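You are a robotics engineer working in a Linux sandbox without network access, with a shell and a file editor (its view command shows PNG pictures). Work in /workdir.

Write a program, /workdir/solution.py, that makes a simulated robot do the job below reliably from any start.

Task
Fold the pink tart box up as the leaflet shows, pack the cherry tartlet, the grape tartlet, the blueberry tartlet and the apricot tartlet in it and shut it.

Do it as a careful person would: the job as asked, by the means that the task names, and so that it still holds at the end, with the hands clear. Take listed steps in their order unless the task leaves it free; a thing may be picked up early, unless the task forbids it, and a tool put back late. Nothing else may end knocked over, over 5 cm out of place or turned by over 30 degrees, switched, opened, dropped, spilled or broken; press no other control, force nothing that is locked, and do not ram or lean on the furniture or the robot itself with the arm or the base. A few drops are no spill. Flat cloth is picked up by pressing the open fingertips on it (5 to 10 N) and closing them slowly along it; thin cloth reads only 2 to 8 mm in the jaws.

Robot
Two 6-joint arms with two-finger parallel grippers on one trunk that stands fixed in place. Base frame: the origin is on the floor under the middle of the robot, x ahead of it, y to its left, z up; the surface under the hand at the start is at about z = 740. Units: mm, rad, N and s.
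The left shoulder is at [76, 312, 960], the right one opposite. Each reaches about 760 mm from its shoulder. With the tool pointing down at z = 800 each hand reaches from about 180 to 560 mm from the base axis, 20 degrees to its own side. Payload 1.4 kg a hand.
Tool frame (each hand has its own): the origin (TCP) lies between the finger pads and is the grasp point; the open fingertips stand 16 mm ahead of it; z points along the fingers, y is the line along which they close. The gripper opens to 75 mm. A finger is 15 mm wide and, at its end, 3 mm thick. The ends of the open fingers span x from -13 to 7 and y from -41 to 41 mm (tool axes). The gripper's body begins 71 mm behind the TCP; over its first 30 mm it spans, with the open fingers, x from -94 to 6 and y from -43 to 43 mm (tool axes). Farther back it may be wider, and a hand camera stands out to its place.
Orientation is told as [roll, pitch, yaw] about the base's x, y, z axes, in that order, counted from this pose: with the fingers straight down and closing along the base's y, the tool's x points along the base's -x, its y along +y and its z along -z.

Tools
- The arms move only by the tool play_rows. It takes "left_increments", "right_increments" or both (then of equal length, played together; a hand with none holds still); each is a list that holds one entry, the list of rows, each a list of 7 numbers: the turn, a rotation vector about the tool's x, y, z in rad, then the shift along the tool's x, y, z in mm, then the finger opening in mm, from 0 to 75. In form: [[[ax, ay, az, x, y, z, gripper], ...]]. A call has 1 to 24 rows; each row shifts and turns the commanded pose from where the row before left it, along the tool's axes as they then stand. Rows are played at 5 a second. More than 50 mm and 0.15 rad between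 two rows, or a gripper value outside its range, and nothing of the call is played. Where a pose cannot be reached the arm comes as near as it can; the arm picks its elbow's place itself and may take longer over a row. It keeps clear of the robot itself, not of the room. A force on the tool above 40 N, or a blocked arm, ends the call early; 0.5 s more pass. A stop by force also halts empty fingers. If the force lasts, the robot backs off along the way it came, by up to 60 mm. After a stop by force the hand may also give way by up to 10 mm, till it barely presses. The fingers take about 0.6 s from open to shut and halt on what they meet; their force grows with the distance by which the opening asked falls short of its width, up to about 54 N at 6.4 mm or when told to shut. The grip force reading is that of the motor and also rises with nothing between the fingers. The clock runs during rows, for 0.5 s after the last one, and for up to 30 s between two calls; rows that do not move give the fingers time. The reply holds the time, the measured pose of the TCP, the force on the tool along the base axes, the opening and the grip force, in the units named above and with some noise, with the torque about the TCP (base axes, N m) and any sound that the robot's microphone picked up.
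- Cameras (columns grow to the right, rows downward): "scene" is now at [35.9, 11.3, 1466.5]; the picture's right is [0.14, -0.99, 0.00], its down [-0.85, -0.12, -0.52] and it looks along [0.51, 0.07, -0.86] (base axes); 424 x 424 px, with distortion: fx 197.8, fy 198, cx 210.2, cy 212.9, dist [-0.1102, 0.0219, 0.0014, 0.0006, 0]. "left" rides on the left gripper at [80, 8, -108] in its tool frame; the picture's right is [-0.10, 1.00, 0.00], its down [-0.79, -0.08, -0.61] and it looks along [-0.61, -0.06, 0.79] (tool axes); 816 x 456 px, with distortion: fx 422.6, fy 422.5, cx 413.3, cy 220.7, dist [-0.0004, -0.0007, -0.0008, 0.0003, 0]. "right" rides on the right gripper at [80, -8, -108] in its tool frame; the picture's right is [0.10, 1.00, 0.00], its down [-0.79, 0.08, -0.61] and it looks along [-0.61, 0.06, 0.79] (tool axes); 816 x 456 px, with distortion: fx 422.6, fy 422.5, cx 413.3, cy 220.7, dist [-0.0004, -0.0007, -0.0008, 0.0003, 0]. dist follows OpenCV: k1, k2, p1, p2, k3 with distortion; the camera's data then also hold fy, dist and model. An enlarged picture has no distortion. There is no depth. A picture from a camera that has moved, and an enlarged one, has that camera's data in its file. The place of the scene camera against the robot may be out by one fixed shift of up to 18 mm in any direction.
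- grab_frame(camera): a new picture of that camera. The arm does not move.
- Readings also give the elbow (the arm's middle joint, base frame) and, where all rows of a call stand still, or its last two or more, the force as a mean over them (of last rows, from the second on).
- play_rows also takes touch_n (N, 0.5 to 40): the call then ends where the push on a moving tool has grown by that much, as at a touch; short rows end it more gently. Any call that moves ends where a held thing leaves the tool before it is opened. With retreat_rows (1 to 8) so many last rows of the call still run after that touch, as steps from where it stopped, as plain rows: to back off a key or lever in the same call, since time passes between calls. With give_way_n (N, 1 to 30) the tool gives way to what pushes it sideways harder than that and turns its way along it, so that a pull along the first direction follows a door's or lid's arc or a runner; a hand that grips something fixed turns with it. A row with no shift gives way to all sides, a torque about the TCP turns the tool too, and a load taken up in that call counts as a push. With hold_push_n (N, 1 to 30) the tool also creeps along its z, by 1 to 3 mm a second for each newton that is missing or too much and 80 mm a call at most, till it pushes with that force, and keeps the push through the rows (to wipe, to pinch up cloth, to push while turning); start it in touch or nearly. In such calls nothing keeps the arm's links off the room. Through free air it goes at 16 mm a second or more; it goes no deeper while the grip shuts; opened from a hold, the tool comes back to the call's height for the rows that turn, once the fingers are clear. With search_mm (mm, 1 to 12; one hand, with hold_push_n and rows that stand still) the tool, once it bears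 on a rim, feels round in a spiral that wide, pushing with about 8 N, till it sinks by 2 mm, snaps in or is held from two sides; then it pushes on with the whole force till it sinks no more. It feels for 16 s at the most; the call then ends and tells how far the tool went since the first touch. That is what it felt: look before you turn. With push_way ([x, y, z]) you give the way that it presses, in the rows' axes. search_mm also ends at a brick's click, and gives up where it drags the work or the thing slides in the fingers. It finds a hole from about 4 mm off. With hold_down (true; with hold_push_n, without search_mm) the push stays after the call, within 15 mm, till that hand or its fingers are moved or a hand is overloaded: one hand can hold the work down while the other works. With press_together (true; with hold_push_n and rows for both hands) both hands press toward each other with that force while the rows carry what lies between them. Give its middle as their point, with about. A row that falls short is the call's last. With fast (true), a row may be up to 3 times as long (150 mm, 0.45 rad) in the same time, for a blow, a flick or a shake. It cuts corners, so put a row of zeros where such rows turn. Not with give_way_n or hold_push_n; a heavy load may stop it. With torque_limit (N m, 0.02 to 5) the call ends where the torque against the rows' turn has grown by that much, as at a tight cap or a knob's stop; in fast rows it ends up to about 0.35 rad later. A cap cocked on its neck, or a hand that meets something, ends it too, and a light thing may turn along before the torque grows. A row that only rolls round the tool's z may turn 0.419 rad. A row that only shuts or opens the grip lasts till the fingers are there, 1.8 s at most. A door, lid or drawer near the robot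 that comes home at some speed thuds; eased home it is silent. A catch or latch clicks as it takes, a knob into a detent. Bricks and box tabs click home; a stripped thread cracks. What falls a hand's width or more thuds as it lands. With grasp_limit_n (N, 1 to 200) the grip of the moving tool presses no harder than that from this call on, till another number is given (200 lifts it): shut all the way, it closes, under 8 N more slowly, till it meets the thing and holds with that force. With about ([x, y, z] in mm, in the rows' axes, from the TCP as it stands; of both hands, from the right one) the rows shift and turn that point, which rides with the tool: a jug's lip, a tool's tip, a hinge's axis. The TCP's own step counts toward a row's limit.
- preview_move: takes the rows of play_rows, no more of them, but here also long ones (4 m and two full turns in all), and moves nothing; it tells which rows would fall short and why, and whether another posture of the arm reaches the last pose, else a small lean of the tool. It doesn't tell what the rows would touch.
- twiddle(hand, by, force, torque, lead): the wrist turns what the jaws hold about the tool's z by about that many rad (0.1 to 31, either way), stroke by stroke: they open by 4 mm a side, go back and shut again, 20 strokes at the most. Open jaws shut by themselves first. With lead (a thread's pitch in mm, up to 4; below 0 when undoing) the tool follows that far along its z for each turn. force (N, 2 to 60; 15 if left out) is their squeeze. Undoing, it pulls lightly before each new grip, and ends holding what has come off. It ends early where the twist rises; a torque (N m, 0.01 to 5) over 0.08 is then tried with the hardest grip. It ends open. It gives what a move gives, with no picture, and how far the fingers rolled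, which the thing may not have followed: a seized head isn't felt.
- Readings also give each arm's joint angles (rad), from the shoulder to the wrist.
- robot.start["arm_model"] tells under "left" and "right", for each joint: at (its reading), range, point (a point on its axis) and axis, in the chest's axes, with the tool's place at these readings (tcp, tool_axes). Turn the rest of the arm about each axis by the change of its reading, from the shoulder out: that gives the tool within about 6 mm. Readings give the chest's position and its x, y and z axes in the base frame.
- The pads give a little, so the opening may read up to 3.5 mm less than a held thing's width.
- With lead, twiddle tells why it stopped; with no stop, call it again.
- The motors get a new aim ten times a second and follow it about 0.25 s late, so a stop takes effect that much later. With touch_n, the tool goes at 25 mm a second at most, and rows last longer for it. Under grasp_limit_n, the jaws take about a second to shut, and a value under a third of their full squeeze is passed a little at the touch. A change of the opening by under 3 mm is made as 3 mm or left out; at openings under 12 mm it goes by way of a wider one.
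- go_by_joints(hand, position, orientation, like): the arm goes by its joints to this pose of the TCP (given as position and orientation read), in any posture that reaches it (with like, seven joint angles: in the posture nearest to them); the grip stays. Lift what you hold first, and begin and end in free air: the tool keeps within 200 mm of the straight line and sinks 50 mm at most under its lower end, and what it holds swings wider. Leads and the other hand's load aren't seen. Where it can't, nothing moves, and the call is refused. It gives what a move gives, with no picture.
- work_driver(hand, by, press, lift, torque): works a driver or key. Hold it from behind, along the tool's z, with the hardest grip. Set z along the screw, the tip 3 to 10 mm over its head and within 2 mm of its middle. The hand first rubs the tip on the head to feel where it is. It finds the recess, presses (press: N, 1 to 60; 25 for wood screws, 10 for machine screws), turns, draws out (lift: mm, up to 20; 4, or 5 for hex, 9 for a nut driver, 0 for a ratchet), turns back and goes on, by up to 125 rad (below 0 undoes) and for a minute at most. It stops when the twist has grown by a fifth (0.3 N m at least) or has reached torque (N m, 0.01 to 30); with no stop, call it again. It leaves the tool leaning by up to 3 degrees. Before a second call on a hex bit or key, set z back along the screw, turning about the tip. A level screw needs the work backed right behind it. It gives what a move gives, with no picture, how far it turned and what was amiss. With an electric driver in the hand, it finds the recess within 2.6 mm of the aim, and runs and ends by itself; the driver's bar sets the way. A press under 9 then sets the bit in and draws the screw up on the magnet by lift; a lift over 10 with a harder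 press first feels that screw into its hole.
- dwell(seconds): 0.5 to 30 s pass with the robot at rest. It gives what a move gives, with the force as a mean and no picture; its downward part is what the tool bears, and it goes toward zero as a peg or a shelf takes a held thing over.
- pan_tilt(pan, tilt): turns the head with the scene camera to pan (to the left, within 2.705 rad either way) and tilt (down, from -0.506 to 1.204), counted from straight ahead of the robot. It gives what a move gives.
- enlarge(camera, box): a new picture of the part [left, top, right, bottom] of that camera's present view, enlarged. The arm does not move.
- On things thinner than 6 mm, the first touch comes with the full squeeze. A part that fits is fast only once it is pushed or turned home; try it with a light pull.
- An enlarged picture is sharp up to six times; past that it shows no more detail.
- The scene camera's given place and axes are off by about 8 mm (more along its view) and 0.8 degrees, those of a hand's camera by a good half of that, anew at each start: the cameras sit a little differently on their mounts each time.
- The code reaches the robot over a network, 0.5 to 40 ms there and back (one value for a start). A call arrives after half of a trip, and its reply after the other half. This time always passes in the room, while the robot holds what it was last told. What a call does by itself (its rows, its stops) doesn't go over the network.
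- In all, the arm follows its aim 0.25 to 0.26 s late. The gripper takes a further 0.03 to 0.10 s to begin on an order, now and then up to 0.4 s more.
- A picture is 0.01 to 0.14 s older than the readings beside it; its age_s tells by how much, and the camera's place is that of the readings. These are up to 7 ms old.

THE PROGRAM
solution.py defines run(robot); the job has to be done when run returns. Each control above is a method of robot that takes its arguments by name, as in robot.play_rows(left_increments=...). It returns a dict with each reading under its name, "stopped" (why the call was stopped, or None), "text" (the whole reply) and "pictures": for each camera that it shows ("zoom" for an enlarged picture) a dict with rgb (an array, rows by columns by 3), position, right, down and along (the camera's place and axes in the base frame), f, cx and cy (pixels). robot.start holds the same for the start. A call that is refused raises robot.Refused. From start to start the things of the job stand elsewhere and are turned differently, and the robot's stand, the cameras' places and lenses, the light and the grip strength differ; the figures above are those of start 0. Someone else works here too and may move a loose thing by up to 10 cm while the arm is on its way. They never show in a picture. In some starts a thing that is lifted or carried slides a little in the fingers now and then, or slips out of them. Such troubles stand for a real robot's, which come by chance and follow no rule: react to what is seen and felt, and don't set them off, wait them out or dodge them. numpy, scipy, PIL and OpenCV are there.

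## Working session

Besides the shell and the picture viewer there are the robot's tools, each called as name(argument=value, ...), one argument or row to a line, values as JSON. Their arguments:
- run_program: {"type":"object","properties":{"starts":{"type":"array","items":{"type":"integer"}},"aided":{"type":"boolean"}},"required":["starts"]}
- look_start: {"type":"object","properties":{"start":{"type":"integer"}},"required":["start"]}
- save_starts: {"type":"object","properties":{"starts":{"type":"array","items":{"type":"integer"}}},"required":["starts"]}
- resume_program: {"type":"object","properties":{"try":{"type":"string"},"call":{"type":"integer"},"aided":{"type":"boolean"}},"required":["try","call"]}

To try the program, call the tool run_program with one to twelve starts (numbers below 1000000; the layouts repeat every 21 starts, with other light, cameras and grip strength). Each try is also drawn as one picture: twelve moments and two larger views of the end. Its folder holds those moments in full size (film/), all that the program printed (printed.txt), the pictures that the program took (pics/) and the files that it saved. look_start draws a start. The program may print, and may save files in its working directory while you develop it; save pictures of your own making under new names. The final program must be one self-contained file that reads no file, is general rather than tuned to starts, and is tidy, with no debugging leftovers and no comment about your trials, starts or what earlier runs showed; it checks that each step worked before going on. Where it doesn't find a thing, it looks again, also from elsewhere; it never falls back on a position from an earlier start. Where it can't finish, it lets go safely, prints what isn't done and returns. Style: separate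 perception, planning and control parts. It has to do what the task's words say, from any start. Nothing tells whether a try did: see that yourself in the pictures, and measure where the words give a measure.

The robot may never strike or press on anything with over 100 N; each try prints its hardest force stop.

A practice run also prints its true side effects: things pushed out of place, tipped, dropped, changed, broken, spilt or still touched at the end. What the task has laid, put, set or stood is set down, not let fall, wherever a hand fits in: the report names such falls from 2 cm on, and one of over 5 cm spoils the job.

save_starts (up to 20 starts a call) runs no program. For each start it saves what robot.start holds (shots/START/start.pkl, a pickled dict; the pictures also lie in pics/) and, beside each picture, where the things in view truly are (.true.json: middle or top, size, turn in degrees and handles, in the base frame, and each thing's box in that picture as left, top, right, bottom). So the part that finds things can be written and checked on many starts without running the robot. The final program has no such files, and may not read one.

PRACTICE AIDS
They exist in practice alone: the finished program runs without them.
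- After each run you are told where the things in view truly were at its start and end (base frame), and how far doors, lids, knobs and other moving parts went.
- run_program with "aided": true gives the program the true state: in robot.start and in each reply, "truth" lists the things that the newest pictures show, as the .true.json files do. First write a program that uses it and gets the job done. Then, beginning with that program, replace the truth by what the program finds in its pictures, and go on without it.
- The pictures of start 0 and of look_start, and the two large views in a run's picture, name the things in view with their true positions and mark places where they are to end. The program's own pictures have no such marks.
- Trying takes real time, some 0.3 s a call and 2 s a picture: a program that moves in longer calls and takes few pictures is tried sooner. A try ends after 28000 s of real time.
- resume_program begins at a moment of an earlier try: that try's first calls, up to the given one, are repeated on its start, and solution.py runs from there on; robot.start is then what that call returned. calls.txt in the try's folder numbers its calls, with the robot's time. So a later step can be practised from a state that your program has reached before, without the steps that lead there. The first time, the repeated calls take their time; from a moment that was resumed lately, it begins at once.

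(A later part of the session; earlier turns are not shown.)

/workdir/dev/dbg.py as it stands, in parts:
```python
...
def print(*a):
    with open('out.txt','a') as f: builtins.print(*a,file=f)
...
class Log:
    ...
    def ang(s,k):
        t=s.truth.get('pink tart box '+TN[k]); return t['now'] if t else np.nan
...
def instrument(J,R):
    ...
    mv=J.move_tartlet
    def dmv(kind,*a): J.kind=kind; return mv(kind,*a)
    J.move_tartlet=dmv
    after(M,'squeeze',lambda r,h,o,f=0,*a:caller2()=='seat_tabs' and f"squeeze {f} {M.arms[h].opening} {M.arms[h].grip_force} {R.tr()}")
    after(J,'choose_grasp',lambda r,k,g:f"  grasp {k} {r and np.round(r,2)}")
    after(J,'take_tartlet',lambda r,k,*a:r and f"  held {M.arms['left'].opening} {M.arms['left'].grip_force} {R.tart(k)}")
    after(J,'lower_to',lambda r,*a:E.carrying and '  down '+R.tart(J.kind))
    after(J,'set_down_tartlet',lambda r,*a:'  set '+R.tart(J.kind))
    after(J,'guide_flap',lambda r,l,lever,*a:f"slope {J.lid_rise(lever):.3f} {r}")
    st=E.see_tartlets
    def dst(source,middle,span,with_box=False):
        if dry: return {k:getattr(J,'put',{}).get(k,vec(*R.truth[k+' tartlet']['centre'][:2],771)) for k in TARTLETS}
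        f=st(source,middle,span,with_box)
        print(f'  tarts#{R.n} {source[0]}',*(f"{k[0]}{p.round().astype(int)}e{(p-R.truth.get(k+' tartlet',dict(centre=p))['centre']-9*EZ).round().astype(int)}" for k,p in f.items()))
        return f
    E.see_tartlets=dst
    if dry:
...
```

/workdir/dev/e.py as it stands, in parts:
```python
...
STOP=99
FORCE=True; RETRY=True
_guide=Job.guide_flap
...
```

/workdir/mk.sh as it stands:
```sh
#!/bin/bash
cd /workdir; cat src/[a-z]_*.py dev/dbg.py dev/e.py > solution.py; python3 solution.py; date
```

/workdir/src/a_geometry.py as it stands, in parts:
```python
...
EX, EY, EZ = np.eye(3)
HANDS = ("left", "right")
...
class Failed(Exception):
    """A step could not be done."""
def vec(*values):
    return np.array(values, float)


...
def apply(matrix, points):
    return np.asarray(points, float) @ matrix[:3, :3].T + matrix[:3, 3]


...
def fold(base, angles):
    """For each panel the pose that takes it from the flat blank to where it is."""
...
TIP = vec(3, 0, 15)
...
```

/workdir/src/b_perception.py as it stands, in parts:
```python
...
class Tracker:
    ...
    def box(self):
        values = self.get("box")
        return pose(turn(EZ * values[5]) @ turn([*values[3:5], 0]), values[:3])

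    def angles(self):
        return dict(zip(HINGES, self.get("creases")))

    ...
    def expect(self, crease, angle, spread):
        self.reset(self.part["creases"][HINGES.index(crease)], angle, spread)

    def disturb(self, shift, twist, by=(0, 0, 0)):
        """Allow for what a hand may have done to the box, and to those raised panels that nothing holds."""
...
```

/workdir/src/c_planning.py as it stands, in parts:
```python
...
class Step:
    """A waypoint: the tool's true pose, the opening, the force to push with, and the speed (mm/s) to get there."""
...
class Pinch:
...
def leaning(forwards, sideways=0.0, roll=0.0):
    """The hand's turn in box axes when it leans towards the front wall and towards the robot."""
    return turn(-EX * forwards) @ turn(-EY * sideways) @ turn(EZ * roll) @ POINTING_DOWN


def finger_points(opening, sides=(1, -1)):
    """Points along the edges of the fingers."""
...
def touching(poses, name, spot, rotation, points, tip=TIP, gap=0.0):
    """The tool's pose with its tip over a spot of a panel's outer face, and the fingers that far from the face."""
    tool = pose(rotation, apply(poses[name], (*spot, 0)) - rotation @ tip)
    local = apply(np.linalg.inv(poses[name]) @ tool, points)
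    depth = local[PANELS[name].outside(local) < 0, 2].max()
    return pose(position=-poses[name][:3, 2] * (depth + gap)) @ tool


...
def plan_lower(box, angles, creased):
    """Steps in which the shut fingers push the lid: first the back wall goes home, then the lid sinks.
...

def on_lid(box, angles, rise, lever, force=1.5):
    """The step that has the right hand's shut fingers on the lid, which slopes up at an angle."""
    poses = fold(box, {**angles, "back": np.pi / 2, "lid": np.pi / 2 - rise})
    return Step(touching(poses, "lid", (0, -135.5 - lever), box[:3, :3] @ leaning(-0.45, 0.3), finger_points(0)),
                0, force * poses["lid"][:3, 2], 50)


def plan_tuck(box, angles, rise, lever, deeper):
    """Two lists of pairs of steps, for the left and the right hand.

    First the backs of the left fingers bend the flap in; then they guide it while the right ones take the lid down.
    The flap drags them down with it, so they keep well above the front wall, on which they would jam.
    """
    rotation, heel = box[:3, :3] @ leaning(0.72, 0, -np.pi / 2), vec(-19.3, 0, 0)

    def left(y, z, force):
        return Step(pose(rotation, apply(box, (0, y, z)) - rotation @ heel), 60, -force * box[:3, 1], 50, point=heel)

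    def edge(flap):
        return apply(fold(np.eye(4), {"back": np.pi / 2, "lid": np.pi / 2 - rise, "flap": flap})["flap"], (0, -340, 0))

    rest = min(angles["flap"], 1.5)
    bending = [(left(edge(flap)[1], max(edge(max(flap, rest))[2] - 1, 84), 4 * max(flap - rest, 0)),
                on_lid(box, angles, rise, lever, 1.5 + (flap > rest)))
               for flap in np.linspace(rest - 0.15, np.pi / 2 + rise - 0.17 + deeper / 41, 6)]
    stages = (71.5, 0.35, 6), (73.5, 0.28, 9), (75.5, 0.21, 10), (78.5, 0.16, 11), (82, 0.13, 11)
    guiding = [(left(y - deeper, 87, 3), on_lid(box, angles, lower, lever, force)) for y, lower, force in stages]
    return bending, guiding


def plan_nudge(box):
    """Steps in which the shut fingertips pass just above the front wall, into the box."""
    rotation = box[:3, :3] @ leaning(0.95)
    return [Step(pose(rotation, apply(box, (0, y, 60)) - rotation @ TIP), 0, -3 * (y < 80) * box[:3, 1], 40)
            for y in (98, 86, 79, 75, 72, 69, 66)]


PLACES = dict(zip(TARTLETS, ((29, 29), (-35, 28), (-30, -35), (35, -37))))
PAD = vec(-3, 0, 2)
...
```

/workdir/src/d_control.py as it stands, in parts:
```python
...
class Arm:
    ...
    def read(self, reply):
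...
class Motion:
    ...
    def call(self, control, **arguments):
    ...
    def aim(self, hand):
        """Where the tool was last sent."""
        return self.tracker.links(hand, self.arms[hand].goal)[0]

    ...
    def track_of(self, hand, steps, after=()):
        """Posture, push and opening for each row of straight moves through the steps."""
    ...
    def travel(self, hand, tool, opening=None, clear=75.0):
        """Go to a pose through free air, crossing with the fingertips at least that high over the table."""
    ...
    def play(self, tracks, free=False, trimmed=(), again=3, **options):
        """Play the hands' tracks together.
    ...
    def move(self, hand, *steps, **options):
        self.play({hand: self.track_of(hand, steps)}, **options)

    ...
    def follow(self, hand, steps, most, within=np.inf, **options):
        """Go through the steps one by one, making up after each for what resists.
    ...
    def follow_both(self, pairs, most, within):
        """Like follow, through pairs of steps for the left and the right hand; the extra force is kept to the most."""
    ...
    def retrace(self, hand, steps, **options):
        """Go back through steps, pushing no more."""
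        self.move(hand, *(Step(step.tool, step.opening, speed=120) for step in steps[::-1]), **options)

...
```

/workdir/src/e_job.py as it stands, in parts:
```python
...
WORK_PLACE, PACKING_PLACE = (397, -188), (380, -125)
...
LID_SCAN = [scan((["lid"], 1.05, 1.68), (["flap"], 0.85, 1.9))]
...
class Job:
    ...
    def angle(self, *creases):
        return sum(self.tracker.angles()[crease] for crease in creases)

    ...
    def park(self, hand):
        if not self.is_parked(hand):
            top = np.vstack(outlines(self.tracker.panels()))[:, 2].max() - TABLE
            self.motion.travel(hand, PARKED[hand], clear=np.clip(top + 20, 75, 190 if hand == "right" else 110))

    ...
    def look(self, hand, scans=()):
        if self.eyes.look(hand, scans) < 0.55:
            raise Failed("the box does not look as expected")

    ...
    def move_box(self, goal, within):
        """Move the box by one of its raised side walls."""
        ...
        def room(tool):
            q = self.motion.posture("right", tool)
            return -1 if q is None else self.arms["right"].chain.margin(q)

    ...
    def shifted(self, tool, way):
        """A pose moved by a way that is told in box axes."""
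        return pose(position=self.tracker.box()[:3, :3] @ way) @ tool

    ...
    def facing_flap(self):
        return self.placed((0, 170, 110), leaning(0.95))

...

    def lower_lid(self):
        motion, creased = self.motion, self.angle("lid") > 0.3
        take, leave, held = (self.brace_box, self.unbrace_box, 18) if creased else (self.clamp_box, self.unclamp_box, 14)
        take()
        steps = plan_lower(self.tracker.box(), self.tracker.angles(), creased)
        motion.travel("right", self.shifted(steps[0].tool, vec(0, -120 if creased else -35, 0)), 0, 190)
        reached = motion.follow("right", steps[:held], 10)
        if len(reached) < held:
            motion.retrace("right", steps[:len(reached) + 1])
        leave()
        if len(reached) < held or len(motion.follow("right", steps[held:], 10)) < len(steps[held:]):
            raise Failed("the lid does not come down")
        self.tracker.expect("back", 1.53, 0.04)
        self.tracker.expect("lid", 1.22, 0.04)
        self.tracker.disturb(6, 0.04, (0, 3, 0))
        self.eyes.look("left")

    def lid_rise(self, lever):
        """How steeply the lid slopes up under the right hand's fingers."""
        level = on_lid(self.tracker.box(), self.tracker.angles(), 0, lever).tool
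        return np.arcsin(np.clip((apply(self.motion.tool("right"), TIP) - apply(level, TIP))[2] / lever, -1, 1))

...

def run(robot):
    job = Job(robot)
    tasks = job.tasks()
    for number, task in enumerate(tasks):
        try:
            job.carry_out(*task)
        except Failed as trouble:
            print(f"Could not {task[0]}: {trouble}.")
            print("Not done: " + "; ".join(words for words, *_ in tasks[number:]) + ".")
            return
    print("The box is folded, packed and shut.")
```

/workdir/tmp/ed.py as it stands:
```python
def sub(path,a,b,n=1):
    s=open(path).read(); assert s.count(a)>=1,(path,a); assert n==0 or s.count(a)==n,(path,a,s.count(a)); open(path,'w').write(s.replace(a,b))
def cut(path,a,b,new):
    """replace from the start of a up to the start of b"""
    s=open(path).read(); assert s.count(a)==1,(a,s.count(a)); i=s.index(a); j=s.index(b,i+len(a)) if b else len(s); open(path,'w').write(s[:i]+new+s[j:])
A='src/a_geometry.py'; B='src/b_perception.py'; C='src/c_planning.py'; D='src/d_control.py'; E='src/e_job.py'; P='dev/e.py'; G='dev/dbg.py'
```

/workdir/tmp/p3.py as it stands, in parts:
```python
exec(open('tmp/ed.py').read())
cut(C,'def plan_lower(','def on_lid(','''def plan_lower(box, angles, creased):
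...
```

```bash
cd /workdir; awk '/forced retry/{q=1} q' $(ls -d runs/09*_start185 | tail -1)/out.txt | grep -v follow_both | cut -c1-150 | head -100
```

```text
Trying to shut the lid: forced retry.
#631 get_clear l[-35 94 123][40 96 121] e[1 17 -13] F[1 -1 -2] g75/0 | (381,-132,1)y0 back=90 lid=66 flap=50 
#633 get_clear r[5 3 172][4 21 181] e[4 5 1] F[0 -0 -1] g20/0 | back=86 lid=58 flap=57 
#635 travel l[-157 521 196][-158 596 197] e[0 4 2] F[3 2 1] g75/0 | back=77 lid=53 
#636 travel r[-155 -297 197][-155 -317 197] e[1 -2 2] F[3 -0 2] g20/0 | (372,-131,1)y-7 NBE=86 FBE=86 back=33 lid=36 flap=64 
  look#637 h 0.83 384c err(5,7,1) back=32/33 lid=37/36 flap=102/64! score
  look#639 l 1.00 128 err(5,7,1) 
#640 brace_box l[-1 85 65] e[-1 2 1] F[-3 2 1] g0/42 | 
#645 brace_box l[4 82 51] e[4 -1 0] F[-4 3 13] g0/42 | front=90 
#647 lower_lid r[-1 -135 44] e[-1 2 3] F[1 -3 -3] g0/42 | back=36 
#648 lower_lid r[2 -130 50] e[2 1 1] F[1 -2 -2] g0/42 | NBE=87 back=43 
#649 lower_lid r[2 -126 55] e[2 -1 -1] F[1 -3 -2] g0/42 | back=48 
#650 lower_lid r[-1 -119 60] e[-1 -2 -0] F[2 -4 -3] g0/42 | FBE=87 back=54 
#651 lower_lid r[1 -107 65] e[1 1 -0] F[2 -3 -2] g0/42 | NBE=88 back=65 lid=39 
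#652 lower_lid r[1 -100 69] e[1 -1 1] F[3 -2 -2] g0/42 | FBE=88 back=70 lid=41 
#653 lower_lid r[0 -93 69] e[0 0 -1] F[2 -4 -2] g0/42 | back=76 lid=42 
#654 lower_lid r[-1 -88 71] e[-1 -1 -1] F[2 -2 -3] g0/43 | back=79 
#655 lower_lid r[0 -81 71] e[0 -0 -1] F[2 -4 -2] g0/42 | NBE=89 back=84 lid=45 
#656 lower_lid r[1 -75 72] e[1 -1 -0] F[2 -3 -2] g0/42 | FBE=89 back=87 lid=47 
#657 lower_lid r[1 -68 73] e[1 -0 1] F[2 -3 -1] g0/42 | back=90 lid=49 
#658 lower_lid r[2 -64 74] e[2 -1 -0] F[1 -2 -3] g0/42 | (373,-131,1)y-7 lid=52 
#659 lower_lid r[1 -58 77] e[1 -1 0] F[4 -3 -1] g0/42 | lid=53 
#660 lower_lid r[1 -51 79] e[1 1 1] F[-4 -1 1] g0/42 | lid=57 
#661 lower_lid r[-0 -46 79] e[-0 -0 0] F[4 -2 -1] g0/42 | lid=60 
#662 lower_lid r[0 -38 80] e[0 1 1] F[-1 -2 -2] g0/42 | lid=62 
#663 lower_lid r[1 -27 91] e[1 3 8] F[0 0 -2] g0/42 | lid=60 
#664 lower_lid r[1 -19 86] e[1 2 -0] F[-3 -0 0] g0/42 | lid=65 
#665 unbrace_box l[5 174 109] e[5 4 -1] F[-0 0 -2] g0/43 | 
#666 lower_lid r[2 -12 89] e[2 -0 1] F[0 -0 -3] g0/42 | (373,-129,1)y-7 
#667 lower_lid r[1 -2 92] e[1 -1 1] F[-3 -2 -1] g0/43 | (373,-123,1)y-7 lid=64 
#668 lower_lid r[-1 7 90] e[-1 -1 -1] F[-4 -2 1] g0/42 | (372,-118,1)y-7 lid=66 
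  look#669 l 0.83 83c err(7,7,1) FBE=85/90 NBE=86/90
#670 tuck_flap r[-1 7 96] e[-1 3 1] F[-4 -2 0] g0/42 | (374,-109,1)y-7 front=89 lid=64 
#671 tuck_flap r[-3 3 93] e[-3 0 -2] F[2 2 -0] g0/42 | lid=65 
#672 tuck_flap r[-3 1 93] e[-3 -2 -1] F[-0 1 -3] g0/42 | 
#673 tuck_flap r[2 4 96] e[2 1 1] F[-0 -1 -3] g0/42 | lid=64 
#674 tuck_flap r[6 4 97] e[6 1 2] F[-2 -1 -1] g0/42 | 
#675 tuck_flap l[-32 137 62][29 138 61] e[-2 2 -6] F[5 -2 -2] g60/0 | 
  look#676 l 0.95 95c err(3,8,1) FBE=85/90
  look#693 l 0.78 89c err(1,7,1) FBE=85/90
#694 forced l[24 78 60][-36 79 61] e[-6 -0 -4] F[-4 3 -3] g60/0 r[-3 8 91] e[-3 2 1] F[-5 -2 5] g0/42 | back=88 
   edge [ 0.  69.7 67.5] 0
#695 forced l[24 84 58][-36 85 59] e[-6 -1 -5] F[6 -1 -3] g60/0 r[-3 8 89] e[-3 2 -1] F[-3 -2 3] g0/42 | back=87 lid=73 flap=97 
   edge [ 0.  75.2 65.6] 7.019247350470819
#696 forced l[24 87 59][-36 88 60] e[-6 -2 -5] F[6 -2 -2] g60/1 r[-3 7 89] e[-3 2 -1] F[-5 -1 3] g0/42 | flap=92 
   edge [ 0.  78.2 66.3] 11.014429229325799
#697 forced l[24 90 57][-36 91 59] e[-6 -2 -6] F[6 -2 -3] g60/0 r[-3 8 87] e[-3 1 1] F[0 -2 5] g0/42 | lid=74 flap=88 
   edge [ 0.  81.2 65. ] 13.37800938918429
#698 forced l[23 92 56][-37 93 57] e[-7 1 -7] F[5 -0 -4] g60/1 r[-3 8 85] e[-3 -0 1] F[0 -3 8] g0/42 | lid=76 flap=84 
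   edge [ 0.  83.6 63.1] 13.37800938918429
#699 forced l[22 88 63][-39 90 65] e[-8 -3 -0] F[2 -1 -2] g60/0 r[-4 7 79] e[-4 -2 -2] F[-0 -2 5] g0/42 | back=86 lid=80 flap=81 
   edge [ 0.  86.  52.5] 13.37800938918429
#700 forced l[21 87 64][-39 88 65] e[-9 -2 1] F[-1 5 -1] g60/0 r[-4 7 78] e[-4 -2 -2] F[-1 -2 6] g0/42 | 
   edge [ 0.  86.  52.5] 11.46198456103618
#701 forced l[26 85 68][-34 86 69] e[-4 -2 4] F[-3 6 1] g60/0 r[-4 7 78] e[-4 -2 -2] F[-1 -3 7] g0/43 | 
   edge [ 0.  86.  52.5] 9.54595973288807
#702 forced l[30 84 70][-30 85 71] e[-0 -2 6] F[-3 7 3] g60/0 r[-4 7 78] e[-4 -3 -0] F[0 -3 8] g0/42 | 
   edge [ 0.  86.  52.5] 7.62993490473996
#703 forced l[-30 84 70][30 84 70] e[0 0 6] F[-4 9 3] g60/0 r[-4 7 78] e[-4 -3 -0] F[-2 -2 9] g0/42 | 
   edge [ 0.  86.  52.6] 5.71391007659185
#704 forced l[-28 84 71][32 84 71] e[2 2 7] F[-5 9 2] g60/0 r[-4 7 78] e[-4 -2 -0] F[-2 -3 9] g0/42 | 
   edge [ 0.  86.  52.6] 3.7618516291350383
#705 forced l[-27 84 71][33 84 71] e[3 4 7] F[-5 10 4] g60/0 r[-4 7 78] e[-4 -3 2] F[-3 -4 12] g0/42 | 
   edge [ 0.  86.  52.6] 1.8097931816782271
#706 forced l[-28 84 70][33 84 70] e[3 6 6] F[-5 11 3] g60/0 r[-4 7 77] e[-4 -3 2] F[-2 -5 12] g0/43 | 
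   edge [ 0.  86.  52.6] -0.14226526577858412
#707 forced l[-27 85 69][34 85 69] e[4 9 5] F[-4 11 4] g60/0 r[-4 7 77] e[-4 -3 2] F[-2 -5 12] g0/43 | 
   edge [ 0.  86.  52.6] -2.0943237132353953
#708 forced l[-26 85 68][34 86 68] e[4 11 4] F[-4 11 4] g60/0 r[-4 7 77] e[-4 -4 5] F[-4 -4 14] g0/43 | 
   edge [ 0.  86.  52.6] -4.046382160692207
#709 forced l[-27 85 67][34 86 67] e[3 13 3] F[-5 12 3] g60/0 r[-4 7 77] e[-4 -4 5] F[-2 -5 14] g0/42 | 
   edge [ 0.  86.1 52.3] -5.998440608149018
#710 forced l[-27 85 67][34 86 67] e[3 15 3] F[-5 13 5] g60/0 r[-4 7 77] e[-4 -4 5] F[-2 -6 14] g0/42 | 
   edge [ 0.  86.1 52.3] -7.952451126662696
#711 forced l[-27 85 66][34 87 66] e[3 17 2] F[-4 14 4] g60/0 r[-4 7 77] e[-4 -5 7] F[-4 -6 18] g0/42 | 
   edge [ 0.  86.1 52.3] -9.906461645176375
#712 forced l[-25 85 66][35 86 66] e[5 19 2] F[-4 14 5] g60/0 r[-4 7 77] e[-4 -5 7] F[-4 -7 17] g0/42 | 
   edge [ 0.  86.1 52.3] -11.860472163690053
#713 forced l[-26 86 64][35 87 64] e[5 22 0] F[-4 14 5] g60/0 r[-4 7 77] e[-4 -5 7] F[-5 -7 18] g0/42 | 
   edge [ 0.  85.9 52.5] -13.814482682203732
slope 0.229 True
#714 tuck_flap r[-0 5 81] e[-0 -6 5] F[-2 -1 0] g0/42 | (382,-121,2)y-5 flap=92 
#715 tuck_flap l[-31 127 70][29 127 69] e[-1 2 -4] F[5 -2 -2] g60/0 | (381,-134,1)y-7 lid=82 
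  look#716 l 0.78 64c err(5,8,1) lid=79/82 flap=105/91! FBE=85/90 score
#717 press_lid r[-8 10 57] e[-8 -3 -9] F[0 1 2] g0/42 | (381,-137,1)y-7 back=87 lid=92 flap=88 
#718 press_lid r[-4 7 61] e[-4 -6 -4] F[4 1 -1] g0/42 | 
#719 press_lid r[4 12 68] e[4 -1 2] F[-4 -1 1] g0/42 | 
#720 press_lid r[-3 13 63] e[-3 0 -2] F[-0 0 1] g0/43 | 
#721 press_lid r[-1 13 65] e[-1 0 -0] F[-1 -0 -3] g0/42 | 
#722 press_lid r[-3 11 56] e[-3 -2 -3] F[-0 1 3] g0/42 | 
#723 press_lid r[-0 16 59] e[-0 2 0] F[-1 0 -2] g0/42 | 
#724 press_lid r[1 17 61] e[1 4 3] F[0 1 -2] g0/42 | 
#725 press_lid r[-2 11 59] e[-2 -2 -0] F[-0 1 -1] g0/42 | 
#726 press_lid r[-3 9 56] e[-3 -4 -3] F[1 -0 1] g0/42 | 
#727 press_lid r[-0 13 51] e[-0 -1 -1] F[-3 -2 3] g0/42 | back=89 lid=93 flap=86 
#728 press_lid r[-0 15 51] e[-0 2 3] F[-4 -2 5] g0/42 | flap=87 
#729 press_lid r[-1 16 50] e[-1 3 2] F[-2 -1 6] g0/43 | 
#730 press_lid r[0 14 50] e[0 1 2] F[-3 -1 8] g0/43 | 
#732 press_lid r[6 -74 164] e[6 2 6] F[0 2 -3] g0/43 | (381,-137,1)y-6 back=88 lid=95 flap=85 
  look#736 h 0.83 220c err(4,8,0) back=88/88 lid=95/95 flap=90/85 FBE=85/89 score
```

```bash
cd /workdir && cat > tmp/p4.py <<'E'
exec(open('tmp/ed.py').read())
cut(C,'def plan_nudge(','PLACES = dict(','')
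cut(E,'    def lower_lid(self):','    def lid_rise(','''    def lower_lid(self):
        """Bring the lid most of the way down; the left hand holds the box for as long as it has room."""
        motion, creased = self.motion, self.angle("lid") > 0.3
        take, leave = (self.brace_box, self.unbrace_box) if creased else (self.clamp_box, self.unclamp_box)
        take()
        steps = plan_lower(self.tracker.box(), self.tracker.angles(), creased)
        held = len(steps) if creased else 14
        motion.travel("right", self.shifted(steps[0].tool, vec(0, -120 if creased else -35, 0)), 0, 190)
        reached = len(motion.follow("right", steps[:held], 10))
        if reached < held:
            motion.retrace("right", steps[:reached + 1])
        leave()
        if reached < held or held + len(motion.follow("right", steps[held:], 10)) < len(steps):
            raise Failed("the lid does not come down")
        self.tracker.expect("back", 1.53, 0.04)
        self.tracker.expect("lid", 1.22, 0.04)
        self.tracker.disturb(6, 0.04, (0, 3, 0))
        self.look("left")

''')
cut(E,'    def lid_rise(','def run(robot)','''    def on_lid(self, rise, force=1.5):
        return on_lid(self.tracker.box(), self.tracker.angles(), rise, force)

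    def lid_rise(self):
        """How steeply the lid slopes up under the right hand's fingers."""
        height = (apply(self.motion.tool("right"), TIP) - apply(self.on_lid(0).tool, TIP))[2]
        return np.arcsin(np.clip(height / LID_LEVER, -1, 1))

    def guide_flap(self, lowering, leeway):
        """Take the lid down while the left fingers guide its flap.

        Returns whether it came down without thrusting them aside by more than the leeway.
        """
        motion = self.motion
        for pair in lowering:
            motion.play({hand: motion.track_of(hand, [step]) for hand, step in zip(HANDS, pair)}, trimmed=["left"])
            aside = apply(motion.tool("left"), TIP) - apply(motion.aim("left"), TIP)
            if aside @ self.tracker.box()[:3, 1] > leeway:
                return False
            if self.lid_rise() < 0.225:
                break
        return self.lid_rise() < 0.235

    def look_at_flap(self, scans=()):
        self.tracker.expect("lid", np.pi / 2 - self.lid_rise(), 0.04)
        self.eyes.look("left", scans)

    def tuck_flap(self, deeper, scans):
        """Bend the flap in and lead it behind the front wall.  Returns whether it seems to be there."""
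        motion = self.motion

        def plan():
            return plan_tuck(self.tracker.box(), self.tracker.angles(), deeper)

        motion.follow("right", [self.on_lid(AJAR)], 6, 2.5)
        motion.move("left", Step(self.shifted(plan()[0][0][0].tool, vec(0, 30, 0)), 60))
        self.look_at_flap(scans)
        motion.follow_both(plan()[0], 8, 3.5)
        self.tracker.disturb(3, 0.02)
        self.tracker.expect("flap", 1.8, 0.15)
        self.look_at_flap()
        down = self.guide_flap(plan()[1], 5.5 + max(deeper, 0))
        motion.move("right", self.on_lid(self.lid_rise(), 3) if down else self.on_lid(AJAR, 1))
        motion.move("left", Step(self.shifted(motion.aim("left"), vec(0, 60, 10)), rows=4))
        self.tracker.disturb(4, 0.03)
        self.look_at_flap(LID_SCAN)
        return self.angle("back", "lid") > (2.85 if self.angle("flap") > 1.4 else 3.07)

    def press_lid(self):
        """Returns whether the lid went home; if its flap stands on the front wall, the hand stays on it."""
        motion, steps = self.motion, [self.on_lid(rise, 4) for rise in (0.12, 0.05, -0.02, -0.06)]
        motion.follow("right", steps, 8, 2.5)
        if self.lid_rise() > 0.15:
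            motion.move("right", self.on_lid(AJAR, 1))
            self.tracker.disturb(4, 0.03)
            self.tracker.expect("flap", 1.1, 0.08)
            return False
        motion.call("dwell", seconds=5)
        tool = motion.tool("right")
        motion.move("right", Step(self.shifted(tool, 3 * EZ), rows=3), Step(self.shifted(tool, vec(0, -90, 110))))
        motion.call("dwell", seconds=5)
        self.tracker.expect("lid", np.pi / 2, 0.04)
        self.tracker.expect("flap", np.pi / 2, 0.04)
        return True

    def shut(self):
        if self.angle("back", "lid") < 2.8:
            self.tracker.expect("flap", min(self.angle("flap"), 1.1), 0.08)
            if self.angle("back", "lid") < 1.2:
                self.move_box(PACKING_PLACE, 28)
                self.park("right")
            self.lower_lid()
        else:
            self.motion.travel("right", self.on_lid(AJAR).tool, 0, 130)
            if self.press_lid():
                return
            self.motion.travel("left", self.facing_flap())
        for count, deeper in enumerate((0, 3, 5, -2, 3, 5)):
            if self.tuck_flap(deeper, LID_SCAN if count else ()) and self.press_lid():
                return
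        raise Failed("the lid's flap does not go in")


''')
sub(C,'''def on_lid(box, angles, rise, lever, force=1.5):''','''LID_LEVER, AJAR = 100.0, 0.43


def on_lid(box, angles, rise, force):''')
sub(C,'''    return Step(touching(poses, "lid", (0, -135.5 - lever), box[:3, :3] @ leaning(-0.45, 0.3), finger_points(0)),''','''    return Step(touching(poses, "lid", (0, -135.5 - LID_LEVER), box[:3, :3] @ leaning(-0.45, 0.3), finger_points(0)),''')
sub(C,'def plan_tuck(box, angles, rise, lever, deeper):','def plan_tuck(box, angles, deeper):')
sub(C,'"lid": np.pi / 2 - rise, "flap": flap})','"lid": np.pi / 2 - AJAR, "flap": flap})')
sub(C,'on_lid(box, angles, rise, lever, 1.5 + (flap > rest)))','on_lid(box, angles, AJAR, 1.5 + (flap > rest)))')
sub(C,'np.pi / 2 + rise - 0.17','np.pi / 2 + AJAR - 0.17')
sub(C,'on_lid(box, angles, lower, lever, force))','on_lid(box, angles, rise, force))')
sub(C,'for y, lower, force in stages','for y, rise, force in stages')
sub(G,'''lambda r,l,lever,*a:f"slope {J.lid_rise(lever):.3f}''','''lambda r,*a:f"slope {J.lid_rise():.3f}''')
s=open(P).read()
s=s[:s.index('FORCE=True')]+'''FORCE=True; RETRY=False
_guide=Job.guide_flap
def forced(self,lowering,leeway):
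    """dev only: land the flap's edge on the wall's top"""
    if type(self.R.r).__name__=='Fake': return _guide(self,lowering,leeway)
    if RETRY and not getattr(self,'retried',0):
        self.retried=1; raise Failed('forced retry')
    if not FORCE or getattr(self,'forced',0): return _guide(self,lowering,leeway)
    self.forced=1; m=self.motion; y=0; L=lowering[0][0]
    def edge(): return apply(fold(np.eye(4),{k:np.radians(self.R.ang(k)) for k in ('back','lid','flap')})['flap'],(0,-340,0))
    for rise in (0.38,0.34,0.31,0.28,0.25,0.22,0.19,0.16):
        for _ in range(3):
            m.play({'left':m.track_of('left',[Step(self.shifted(L.tool,vec(0,y,3)),60,L.push[:3],50,point=L.point)]),'right':m.track_of('right',[self.on_lid(rise,4)])},trimmed=['left'])
            e=edge(); print('   edge',e.round(1),y)
            if abs(e[1]-79.5)<1.5 or e[2]<53: break
            y+=(79.5-e[1])*0.5
        if e[2]<53: break
    m.move('right',self.on_lid(0.2,6))
    return True
Job.guide_flap=forced
'''
open(P,'w').write(s)
E
python3 tmp/p4.py; sed -n '/^def plan_tuck/,/^PLACES/p' src/c_planning.py; ./mk.sh; timeout 550 python3 dev/dry.py 5 | tail -3 | cut -c1-100
```

```text
def plan_tuck(box, angles, deeper):
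    """Two lists of pairs of steps, for the left and the right hand.

    First the backs of the left fingers bend the flap in; then they guide it while the right ones take the lid down.
    The flap drags them down with it, so they keep well above the front wall, on which they would jam.
    """
    rotation, heel = box[:3, :3] @ leaning(0.72, 0, -np.pi / 2), vec(-19.3, 0, 0)

    def left(y, z, force):
        return Step(pose(rotation, apply(box, (0, y, z)) - rotation @ heel), 60, -force * box[:3, 1], 50, point=heel)

    def edge(flap):
        return apply(fold(np.eye(4), {"back": np.pi / 2, "lid": np.pi / 2 - AJAR, "flap": flap})["flap"], (0, -340, 0))

    rest = min(angles["flap"], 1.5)
    bending = [(left(edge(flap)[1], max(edge(max(flap, rest))[2] - 1, 84), 4 * max(flap - rest, 0)),
                on_lid(box, angles, AJAR, 1.5 + (flap > rest)))
               for flap in np.linspace(rest - 0.15, np.pi / 2 + AJAR - 0.17 + deeper / 41, 6)]
    stages = (71.5, 0.35, 6), (73.5, 0.28, 9), (75.5, 0.21, 10), (78.5, 0.16, 11), (82, 0.13, 11)
    guiding = [(left(y - deeper, 87, 3), on_lid(box, angles, rise, force)) for y, rise, force in stages]
    return bending, guiding


PLACES = dict(zip(TARTLETS, ((29, 29), (-35, 28), (-30, -35), (35, -37))))
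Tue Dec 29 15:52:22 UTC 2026
5 ok 676 s; lowest over y>0/35: carry_out/attempt/raise_sides/hold/travel 32/54 carry_out/attempt/ra
 margins carry_out/attempt/pack_all/move_box 0.13 carry_out/attempt/pack_all/move_box/leave_side 0.1
 trunk carry_out/attempt/pack_all/move_box/grip_side/travel 122 carry_out/attempt/pack_all/move_box/
```

resume_program(
  try="092_start185",
  call=585,
  aided=true,
)

```text
start 185: the program ran to its end; ended at 1066 s after 87 calls; force stops 0; side effects: none; picture: runs/098_start185/film.png
truly, at the start (base frame, mm): pink tart box middle [460.0, -191.0, 742.0], turned 180.0 degrees; cherry tartlet middle [458.0, 164.0, 762.0], turned 94.0 degrees; pink tart box inside top [460.0, -193.0, 743.0], turned 180.0 degrees; grape tartlet middle [452.0, 249.0, 762.0], turned 117.0 degrees; blueberry tartlet middle [358.0, 157.0, 762.0], turned 140.0 degrees; apricot tartlet middle [352.0, 242.0, 762.0], turned 163.0 degrees; pastry board middle [405.0, 203.0, 746.0], turned 94.0 degrees; pink tart box right front ear middle [354.0, -79.0, 741.0], turned to 0.0 degrees (shut 90.0, open 0.0); pink tart box right side middle [354.0, -191.0, 742.0], turned to -0.0 degrees (shut 90.0, open 0.0); pink tart box front wall middle [460.0, -80.0, 741.0], turned to 0.0 degrees (shut 90.0, open 0.0); pink tart box wall top middle [460.0, -52.0, 741.0], turned to -0.0 degrees (shut 90.0, open 0.0); pink tart box inner wall middle [460.0, -25.0, 741.0], turned to -0.0 degrees (shut 90.0, open 0.0); pink tart box right back ear middle [354.0, -302.0, 742.0], turned to -0.0 degrees (shut 90.0, open 0.0); pink tart box back wall middle [460.0, -303.0, 742.0], turned to -0.0 degrees (shut 90.0, open 0.0); pink tart box left front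 ear middle [566.0, -79.0, 741.0], turned to 0.0 degrees (shut 90.0, open 0.0); pink tart box left side middle [566.0, -192.0, 742.0], turned to -0.0 degrees (shut 90.0, open 0.0)
truly, at the end (base frame, mm): pink tart box middle [384.0, -147.0, 741.0], turned -179.0 degrees; pink tart box right back ear middle [331.0, -231.0, 766.0], turned to 89.5 degrees (shut 90.0, open 0.0); pink tart box back wall middle [385.0, -235.0, 766.0], turned to 87.8 degrees (shut 90.0, open 0.0); pastry board middle [405.0, 203.0, 746.0], turned 94.0 degrees; pink tart box right lid wing middle [308.0, -153.0, 768.0], turned to 94.8 degrees (shut 90.0, open 0.0); pink tart box right side middle [302.0, -148.0, 766.0], turned to 90.3 degrees (shut 90.0, open 0.0); pink tart box lid middle [384.0, -154.0, 787.0], turned to 94.5 degrees (shut 90.0, open 0.0); pink tart box left lid wing middle [461.0, -151.0, 768.0], turned to 90.4 degrees (shut 90.0, open 0.0); pink tart box left side middle [465.0, -146.0, 766.0], turned to 89.6 degrees (shut 90.0, open 0.0); pink tart box right front ear middle [330.0, -64.0, 766.0], turned to 89.6 degrees (shut 90.0, open 0.0); pink tart box wall top middle [383.0, -64.0, 790.0], turned to 91.7 degrees (shut 90.0, open 0.0); pink tart box lid flap middle [383.0, -72.0, 764.0], turned to 85.3 degrees (shut 90.0, open 0.0); pink tart box inner wall middle [383.0, -68.0, 766.0], turned to 87.4 degrees (shut 90.0, open 0.0); pink tart box front wall middle [383.0, -60.0, 766.0], turned to 89.4 degrees (shut 90.0, open 0.0)
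truly, parts that move: pink tart box right front ear turns from 90 (shut) to 0 (open) degrees: 0 at the start, 0 to 89.6 on the way, 89.6 at the end; pink tart box right side turns from 90 (shut) to 0 (open) degrees: -0 at the start, -0 to 90.5 on the way, 90.3 at the end; pink tart box front wall turns from 90 (shut) to 0 (open) degrees: 0 at the start, 0 to 90.3 on the way, 89.4 at the end; pink tart box wall top turns from 90 (shut) to 0 (open) degrees: -0 at the start, -0 to 91.8 on the way, 91.7 at the end; pink tart box inner wall turns from 90 (shut) to 0 (open) degrees: -0 at the start, -0 to 88.5 on the way, 87.4 at the end; pink tart box right back ear turns from 90 (shut) to 0 (open) degrees: -0 at the start, -0 to 90 on the way, 89.5 at the end; pink tart box back wall turns from 90 (shut) to 0 (open) degrees: -0 at the start, -0 to 90.5 on the way, 87.8 at the end; pink tart box left front ear turns from 90 (shut) to 0 (open) degrees: 0 at the start, 0 to 0 on the way, 0 at the end
```

```bash
cd /workdir; awk '/forced/{q=1} q' $(ls -d runs/09*_start185 | tail -1)/out.txt | grep -v "follow_both" | cut -c1-150 | head -70
```

```text
#638 forced l[-28 88 59][33 89 59] e[2 10 -5] F[-6 5 -1] g60/0 r[-4 3 87] e[-4 -2 -3] F[-5 -1 5] g0/37 | (386,-135,1)y-2 back=86 lid=75 flap=87 
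   edge [ 0.  80.8 65.7] 0
#639 forced l[-27 93 56][33 94 57] e[3 15 -8] F[-5 5 -2] g60/0 r[-5 5 84] e[-5 -2 -2] F[-1 -2 7] g0/38 | (387,-135,1)y-2 lid=77 flap=80 
   edge [ 0.  86.  62.8] 0
#640 forced l[-28 92 56][32 93 56] e[2 18 -8] F[-5 6 -1] g60/0 r[-4 5 83] e[-4 -2 -3] F[0 -2 8] g0/38 | 
   edge [ 0.  85.7 61.9] -3.2540717653934763
#641 forced l[-28 90 54][32 91 55] e[2 18 -10] F[-4 7 -1] g60/0 r[-4 5 84] e[-4 -2 -3] F[-1 -2 7] g0/37 | flap=84 
   edge [ 0.  83.  60.6] -6.339371997357105
#642 forced l[-29 90 50][32 91 51] e[2 20 -13] F[-5 7 -3] g60/0 r[-4 6 81] e[-4 -2 -3] F[-2 -3 9] g0/38 | lid=78 
   edge [ 0.  83.3 56.6] -8.098977841497742
#643 forced l[-29 90 50][32 91 51] e[2 22 -13] F[-5 7 -1] g60/0 r[-4 6 81] e[-4 -2 -3] F[-2 -3 9] g0/38 | 
   edge [ 0.  83.3 56.3] -10.004288380987141
#644 forced l[-29 89 50][32 91 51] e[2 24 -14] F[-6 8 -1] g60/0 r[-4 6 81] e[-4 -2 -3] F[-1 -3 8] g0/38 | 
   edge [ 0.  83.3 56.3] -11.88162724820451
#645 forced l[-29 89 50][32 91 51] e[1 26 -14] F[-5 9 -2] g60/0 r[-4 6 81] e[-4 -3 -0] F[-1 -4 10] g0/38 | 
   edge [ 0.  83.2 56.3] -13.758966115421877
#646 forced l[-29 89 50][32 91 51] e[1 27 -14] F[-5 9 -1] g60/0 r[-4 6 81] e[-4 -3 -0] F[-1 -4 11] g0/38 | 
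   edge [ 0.  83.1 56.2] -15.602976335966964
#647 forced l[-29 89 50][31 91 50] e[1 29 -14] F[-5 9 -1] g60/0 r[-4 6 81] e[-4 -3 -0] F[-1 -4 11] g0/38 | 
   edge [ 0.  83.1 56.2] -17.41363312519715
#648 forced l[-29 89 51][31 91 51] e[1 31 -13] F[-6 11 -0] g60/0 r[-4 6 80] e[-4 -3 2] F[-1 -4 14] g0/38 | 
   edge [ 0.  83.1 55.9] -19.224289914427338
#649 forced l[-29 89 51][31 91 51] e[1 33 -13] F[-5 10 -1] g60/0 r[-4 6 80] e[-4 -3 2] F[-2 -4 14] g0/38 | 
   edge [ 0.  83.1 55.6] -21.049191533247388
#650 forced l[-29 89 51][31 91 51] e[1 35 -13] F[-5 12 2] g60/0 r[-4 6 80] e[-4 -3 2] F[-1 -4 14] g0/38 | 
   edge [ 0.  83.  55.8] -22.85453032249817
#651 forced l[-29 88 51][31 91 50] e[1 36 -13] F[-6 12 1] g60/0 r[-4 7 80] e[-4 -4 5] F[-3 -5 16] g0/37 | flap=87 
   edge [ 0.  82.6 55.5] -24.5882363663127
#652 forced l[-29 86 52][31 89 51] e[1 35 -13] F[-5 10 2] g60/0 r[-4 7 79] e[-4 -4 3] F[-2 -8 18] g0/38 | (387,-136,1)y-1 back=88 flap=90 
   edge [ 0.  81.  51.1] -26.140345036497912
#653 forced r[-11 4 58] e[-11 -7 -15] F[1 -0 3] g0/38 | (384,-147,1)y1 rim=92 inner=87 lid=91 flap=88 
slope 0.040 True
#654 tuck_flap r[-11 4 50] e[-11 -9 -8] F[-1 -3 7] g0/38 | lid=94 flap=86 
#655 tuck_flap l[-28 115 68][32 116 67] e[2 3 -7] F[4 -2 -2] g60/0 | 
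  look#656 l 0.96 87 err(4,8,-0) lid=92/94 flap=105/86! FBE=86/90 score
#657 press_lid r[-11 3 53] e[-11 -10 -13] F[1 1 -2] g0/38 | 
#658 press_lid r[-2 13 65] e[-2 0 -0] F[-0 -1 -2] g0/38 | 
#659 press_lid r[-5 11 52] e[-5 -2 -7] F[0 -1 1] g0/38 | 
#660 press_lid r[1 14 62] e[1 0 3] F[1 -0 -3] g0/38 | 
#661 press_lid r[2 14 59] e[2 1 -0] F[-3 -1 1] g0/38 | 
#662 press_lid r[-2 12 57] e[-2 -1 -1] F[4 1 -1] g0/38 | 
#663 press_lid r[4 14 63] e[4 0 4] F[-4 -0 0] g0/38 | 
#664 press_lid r[-1 15 50] e[-1 1 -2] F[-1 -3 8] g0/38 | back=90 lid=92 flap=88 
#665 press_lid r[-1 15 51] e[-1 1 -1] F[2 -0 2] g0/38 | 
#666 press_lid r[-1 14 50] e[-1 1 2] F[-6 -4 7] g0/38 | 
#668 press_lid r[4 -78 161] e[5 -3 1] F[1 1 -2] g0/37 | back=88 lid=94 flap=85 
  look#672 h 0.88 252c err(4,7,0) back=88/88 lid=93/94 score
== CP 672 t=1066 shut the lid | (384,-147,1)y1 NS=90 FS=90 NFE=90 NBE=90 FBE=89 back=88 lid=94 NW=95 FW=90 
END 672 1065.6 (384,-147,1)y1 NS=90 FS=90 NFE=90 NBE=90 FBE=89 back=88 lid=94 NW=95 FW=90 
```

```bash
cd /workdir && cat > tmp/p5.py <<'E'
exec(open('tmp/ed.py').read())
sub(C,'''    stages = (71.5, 0.35, 6), (73.5, 0.28, 9), (75.5, 0.21, 10), (78.5, 0.16, 11), (82, 0.13, 11)
    guiding = [(left(y - deeper, 87, 3), on_lid(box, angles, rise, force)) for y, rise, force in stages]
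''','''    stages = ((71.5, 4.5, 0.35, 6), (73.5, 4, 0.28, 9), (75.5, 3, 0.21, 10), (78.5, 3, 0.16, 11), (82, 3, 0.13, 11))
    guiding = [(left(y - deeper, 87, push), on_lid(box, angles, rise, press)) for y, push, rise, press in stages]
''')
s=open(P).read()
s=s[:s.index('    for rise in (0.38')]+'''    for rise in (0.36,0.31,0.27,0.24):
        m.play({'left':m.track_of('left',[Step(self.shifted(L.tool,vec(0,1,3)),60,L.push[:3],50,point=L.point)]),'right':m.track_of('right',[self.on_lid(rise,5)])},trimmed=['left'])
        e=edge(); print('   edge',e.round(1),y)
        if e[2]<53: break
    m.move('right',self.on_lid(0.2,6))
    m.move('left',Step(self.shifted(m.aim('left'),vec(0,30,5)),rows=4))
    print('   edge',edge().round(1),y)
    return True
Job.guide_flap=forced
'''
open(P,'w').write(s)
E
python3 tmp/p5.py; ./mk.sh
```

```text
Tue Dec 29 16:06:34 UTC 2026
```

resume_program(
  try="092_start185",
  call=585,
  aided=true,
)

```text
start 185: the program ran to its end; ended at 1052 s after 68 calls; force stops 0; side effects: none; picture: runs/099_start185/film.png
truly, at the start (base frame, mm): pink tart box middle [460.0, -191.0, 742.0], turned 180.0 degrees; cherry tartlet middle [458.0, 164.0, 762.0], turned 94.0 degrees; pink tart box inside top [460.0, -193.0, 743.0], turned 180.0 degrees; grape tartlet middle [452.0, 249.0, 762.0], turned 117.0 degrees; blueberry tartlet middle [358.0, 157.0, 762.0], turned 140.0 degrees; apricot tartlet middle [352.0, 242.0, 762.0], turned 163.0 degrees; pastry board middle [405.0, 203.0, 746.0], turned 94.0 degrees; pink tart box right front ear middle [354.0, -79.0, 741.0], turned to 0.0 degrees (shut 90.0, open 0.0); pink tart box right side middle [354.0, -191.0, 742.0], turned to -0.0 degrees (shut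 90.0, open 0.0); pink tart box front wall middle [460.0, -80.0, 741.0], turned to 0.0 degrees (shut 90.0, open 0.0); pink tart box wall top middle [460.0, -52.0, 741.0], turned to -0.0 degrees (shut 90.0, open 0.0); pink tart box inner wall middle [460.0, -25.0, 741.0], turned to -0.0 degrees (shut 90.0, open 0.0); pink tart box right back ear middle [354.0, -302.0, 742.0], turned to -0.0 degrees (shut 90.0, open 0.0); pink tart box back wall middle [460.0, -303.0, 742.0], turned to -0.0 degrees (shut 90.0, open 0.0); pink tart box left front ear middle [566.0, -79.0, 741.0], turned to 0.0 degrees (shut 90.0, open 0.0); pink tart box left side middle [566.0, -192.0, 742.0], turned to -0.0 degrees (shut 90.0, open 0.0)
truly, at the end (base frame, mm): pink tart box middle [379.0, -138.0, 741.0], turned 179.0 degrees; pink tart box inside top [379.0, -140.0, 743.0], turned 179.0 degrees; pink tart box right back ear middle [324.0, -221.0, 766.0], turned to 89.5 degrees (shut 90.0, open 0.0); pink tart box back wall middle [378.0, -226.0, 766.0], turned to 88.0 degrees (shut 90.0, open 0.0); pastry board middle [405.0, 203.0, 746.0], turned 94.0 degrees; pink tart box right lid wing middle [304.0, -141.0, 768.0], turned to 94.8 degrees (shut 90.0, open 0.0); pink tart box right side middle [298.0, -137.0, 766.0], turned to 90.4 degrees (shut 90.0, open 0.0); pink tart box lid middle [379.0, -145.0, 787.0], turned to 94.3 degrees (shut 90.0, open 0.0); pink tart box left lid wing middle [456.0, -144.0, 768.0], turned to 90.7 degrees (shut 90.0, open 0.0); pink tart box left side middle [461.0, -140.0, 766.0], turned to 89.6 degrees (shut 90.0, open 0.0); pink tart box right front ear middle [329.0, -54.0, 766.0], turned to 89.6 degrees (shut 90.0, open 0.0); pink tart box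 wall top middle [381.0, -55.0, 790.0], turned to 90.7 degrees (shut 90.0, open 0.0); pink tart box lid flap middle [380.0, -63.0, 764.0], turned to 85.5 degrees (shut 90.0, open 0.0); pink tart box inner wall middle [381.0, -58.0, 766.0], turned to 88.5 degrees (shut 90.0, open 0.0)
truly, parts that move: pink tart box right front ear turns from 90 (shut) to 0 (open) degrees: 0 at the start, 0 to 89.6 on the way, 89.6 at the end; pink tart box right side turns from 90 (shut) to 0 (open) degrees: -0 at the start, -0 to 90.5 on the way, 90.4 at the end; pink tart box front wall turns from 90 (shut) to 0 (open) degrees: 0 at the start, 0 to 89.4 on the way, 89.4 at the end; pink tart box wall top turns from 90 (shut) to 0 (open) degrees: -0 at the start, -0 to 90.7 on the way, 90.7 at the end; pink tart box inner wall turns from 90 (shut) to 0 (open) degrees: -0 at the start, -0 to 88.5 on the way, 88.5 at the end; pink tart box right back ear turns from 90 (shut) to 0 (open) degrees: -0 at the start, -0 to 90 on the way, 89.5 at the end; pink tart box back wall turns from 90 (shut) to 0 (open) degrees: -0 at the start, -0 to 90.5 on the way, 88 at the end; pink tart box left front ear turns from 90 (shut) to 0 (open) degrees: 0 at the start, 0 to 0 on the way, 0 at the end
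```

```bash
cd /workdir; awk '/forced/{q=1} q' $(ls -d runs/*_start185 | tail -1)/out.txt | grep -v "follow_both" | cut -c1-150 | head -50
```

```text
#629 forced l[29 79 59][-31 79 60] e[-1 -0 -4] F[2 -0 -8] g60/0 r[0 7 88] e[0 1 -0] F[0 -3 10] g0/38 | back=90 
   edge [ 0.  71.1 65.7] 0
#630 forced l[-28 78 72][32 78 72] e[2 -1 8] F[-1 1 -3] g60/0 r[-5 5 74] e[-5 -3 -10] F[0 -2 4] g0/38 | (380,-137,1)y-1 back=86 lid=83 flap=92 
   edge [ 0.  78.8 40.2] 0
#631 forced r[-11 4 58] e[-11 -7 -15] F[1 -1 3] g0/38 | (379,-138,1)y-1 lid=91 flap=88 
#632 forced l[-31 114 64][30 114 62] e[-1 4 -6] F[4 -3 -2] g60/0 | 
   edge [ 0.  78.  13.1] 0
slope 0.033 True
#633 tuck_flap r[-12 5 50] e[-12 -8 -7] F[-2 -3 8] g0/38 | back=90 lid=93 flap=88 
#634 tuck_flap l[-28 174 75][32 174 74] e[2 5 -5] F[5 -2 -2] g60/0 | 
  look#635 l 0.90 81 err(5,9,1) lid=92/92 flap=105/88! FBE=86/90 score
#636 press_lid r[-10 8 52] e[-10 -5 -13] F[-1 0 -4] g0/38 | back=88 lid=94 flap=86 
#637 press_lid r[2 8 68] e[2 -4 2] F[0 -0 -2] g0/38 | 
#638 press_lid r[-0 10 64] e[-0 -3 -2] F[-1 -1 2] g0/38 | 
#639 press_lid r[-0 14 65] e[-0 2 -1] F[0 -1 -3] g0/38 | 
#640 press_lid r[3 12 59] e[3 -2 0] F[-2 1 1] g0/38 | 
#641 press_lid r[2 13 59] e[2 0 0] F[3 2 -3] g0/38 | 
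#642 press_lid r[-1 14 51] e[-1 0 -1] F[0 -2 4] g0/38 | 
#643 press_lid r[2 14 51] e[2 0 3] F[-3 -0 1] g0/37 | 
#644 press_lid r[6 15 51] e[6 2 3] F[2 -1 7] g0/38 | back=89 lid=93 flap=87 
#645 press_lid r[5 15 51] e[5 2 3] F[-2 -1 5] g0/38 | 
#646 press_lid r[5 15 50] e[5 2 2] F[0 0 5] g0/38 | 
#647 press_lid r[5 15 50] e[5 1 2] F[2 1 6] g0/38 | 
#649 press_lid r[8 -78 160] e[3 -3 -0] F[-0 0 -2] g0/38 | back=88 lid=94 flap=86 
  look#653 h 0.88 274c err(5,7,1) back=89/88 lid=92/94 score
== CP 653 t=1052 shut the lid | (379,-138,1)y-1 NS=90 FS=90 NFE=90 NBE=90 FBE=90 back=88 lid=94 NW=95 FW=91 
END 653 1051.8 (379,-138,1)y-1 NS=90 FS=90 NFE=90 NBE=90 FBE=90 back=88 lid=94 NW=95 FW=91 
```

```bash
cd /workdir && sed -i 's/vec(0,1,3)),60,L.push\[:3\]/vec(0,5,3)),60,0.75*L.push[:3]/' dev/e.py && ./mk.sh
```

```text
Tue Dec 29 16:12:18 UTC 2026
```

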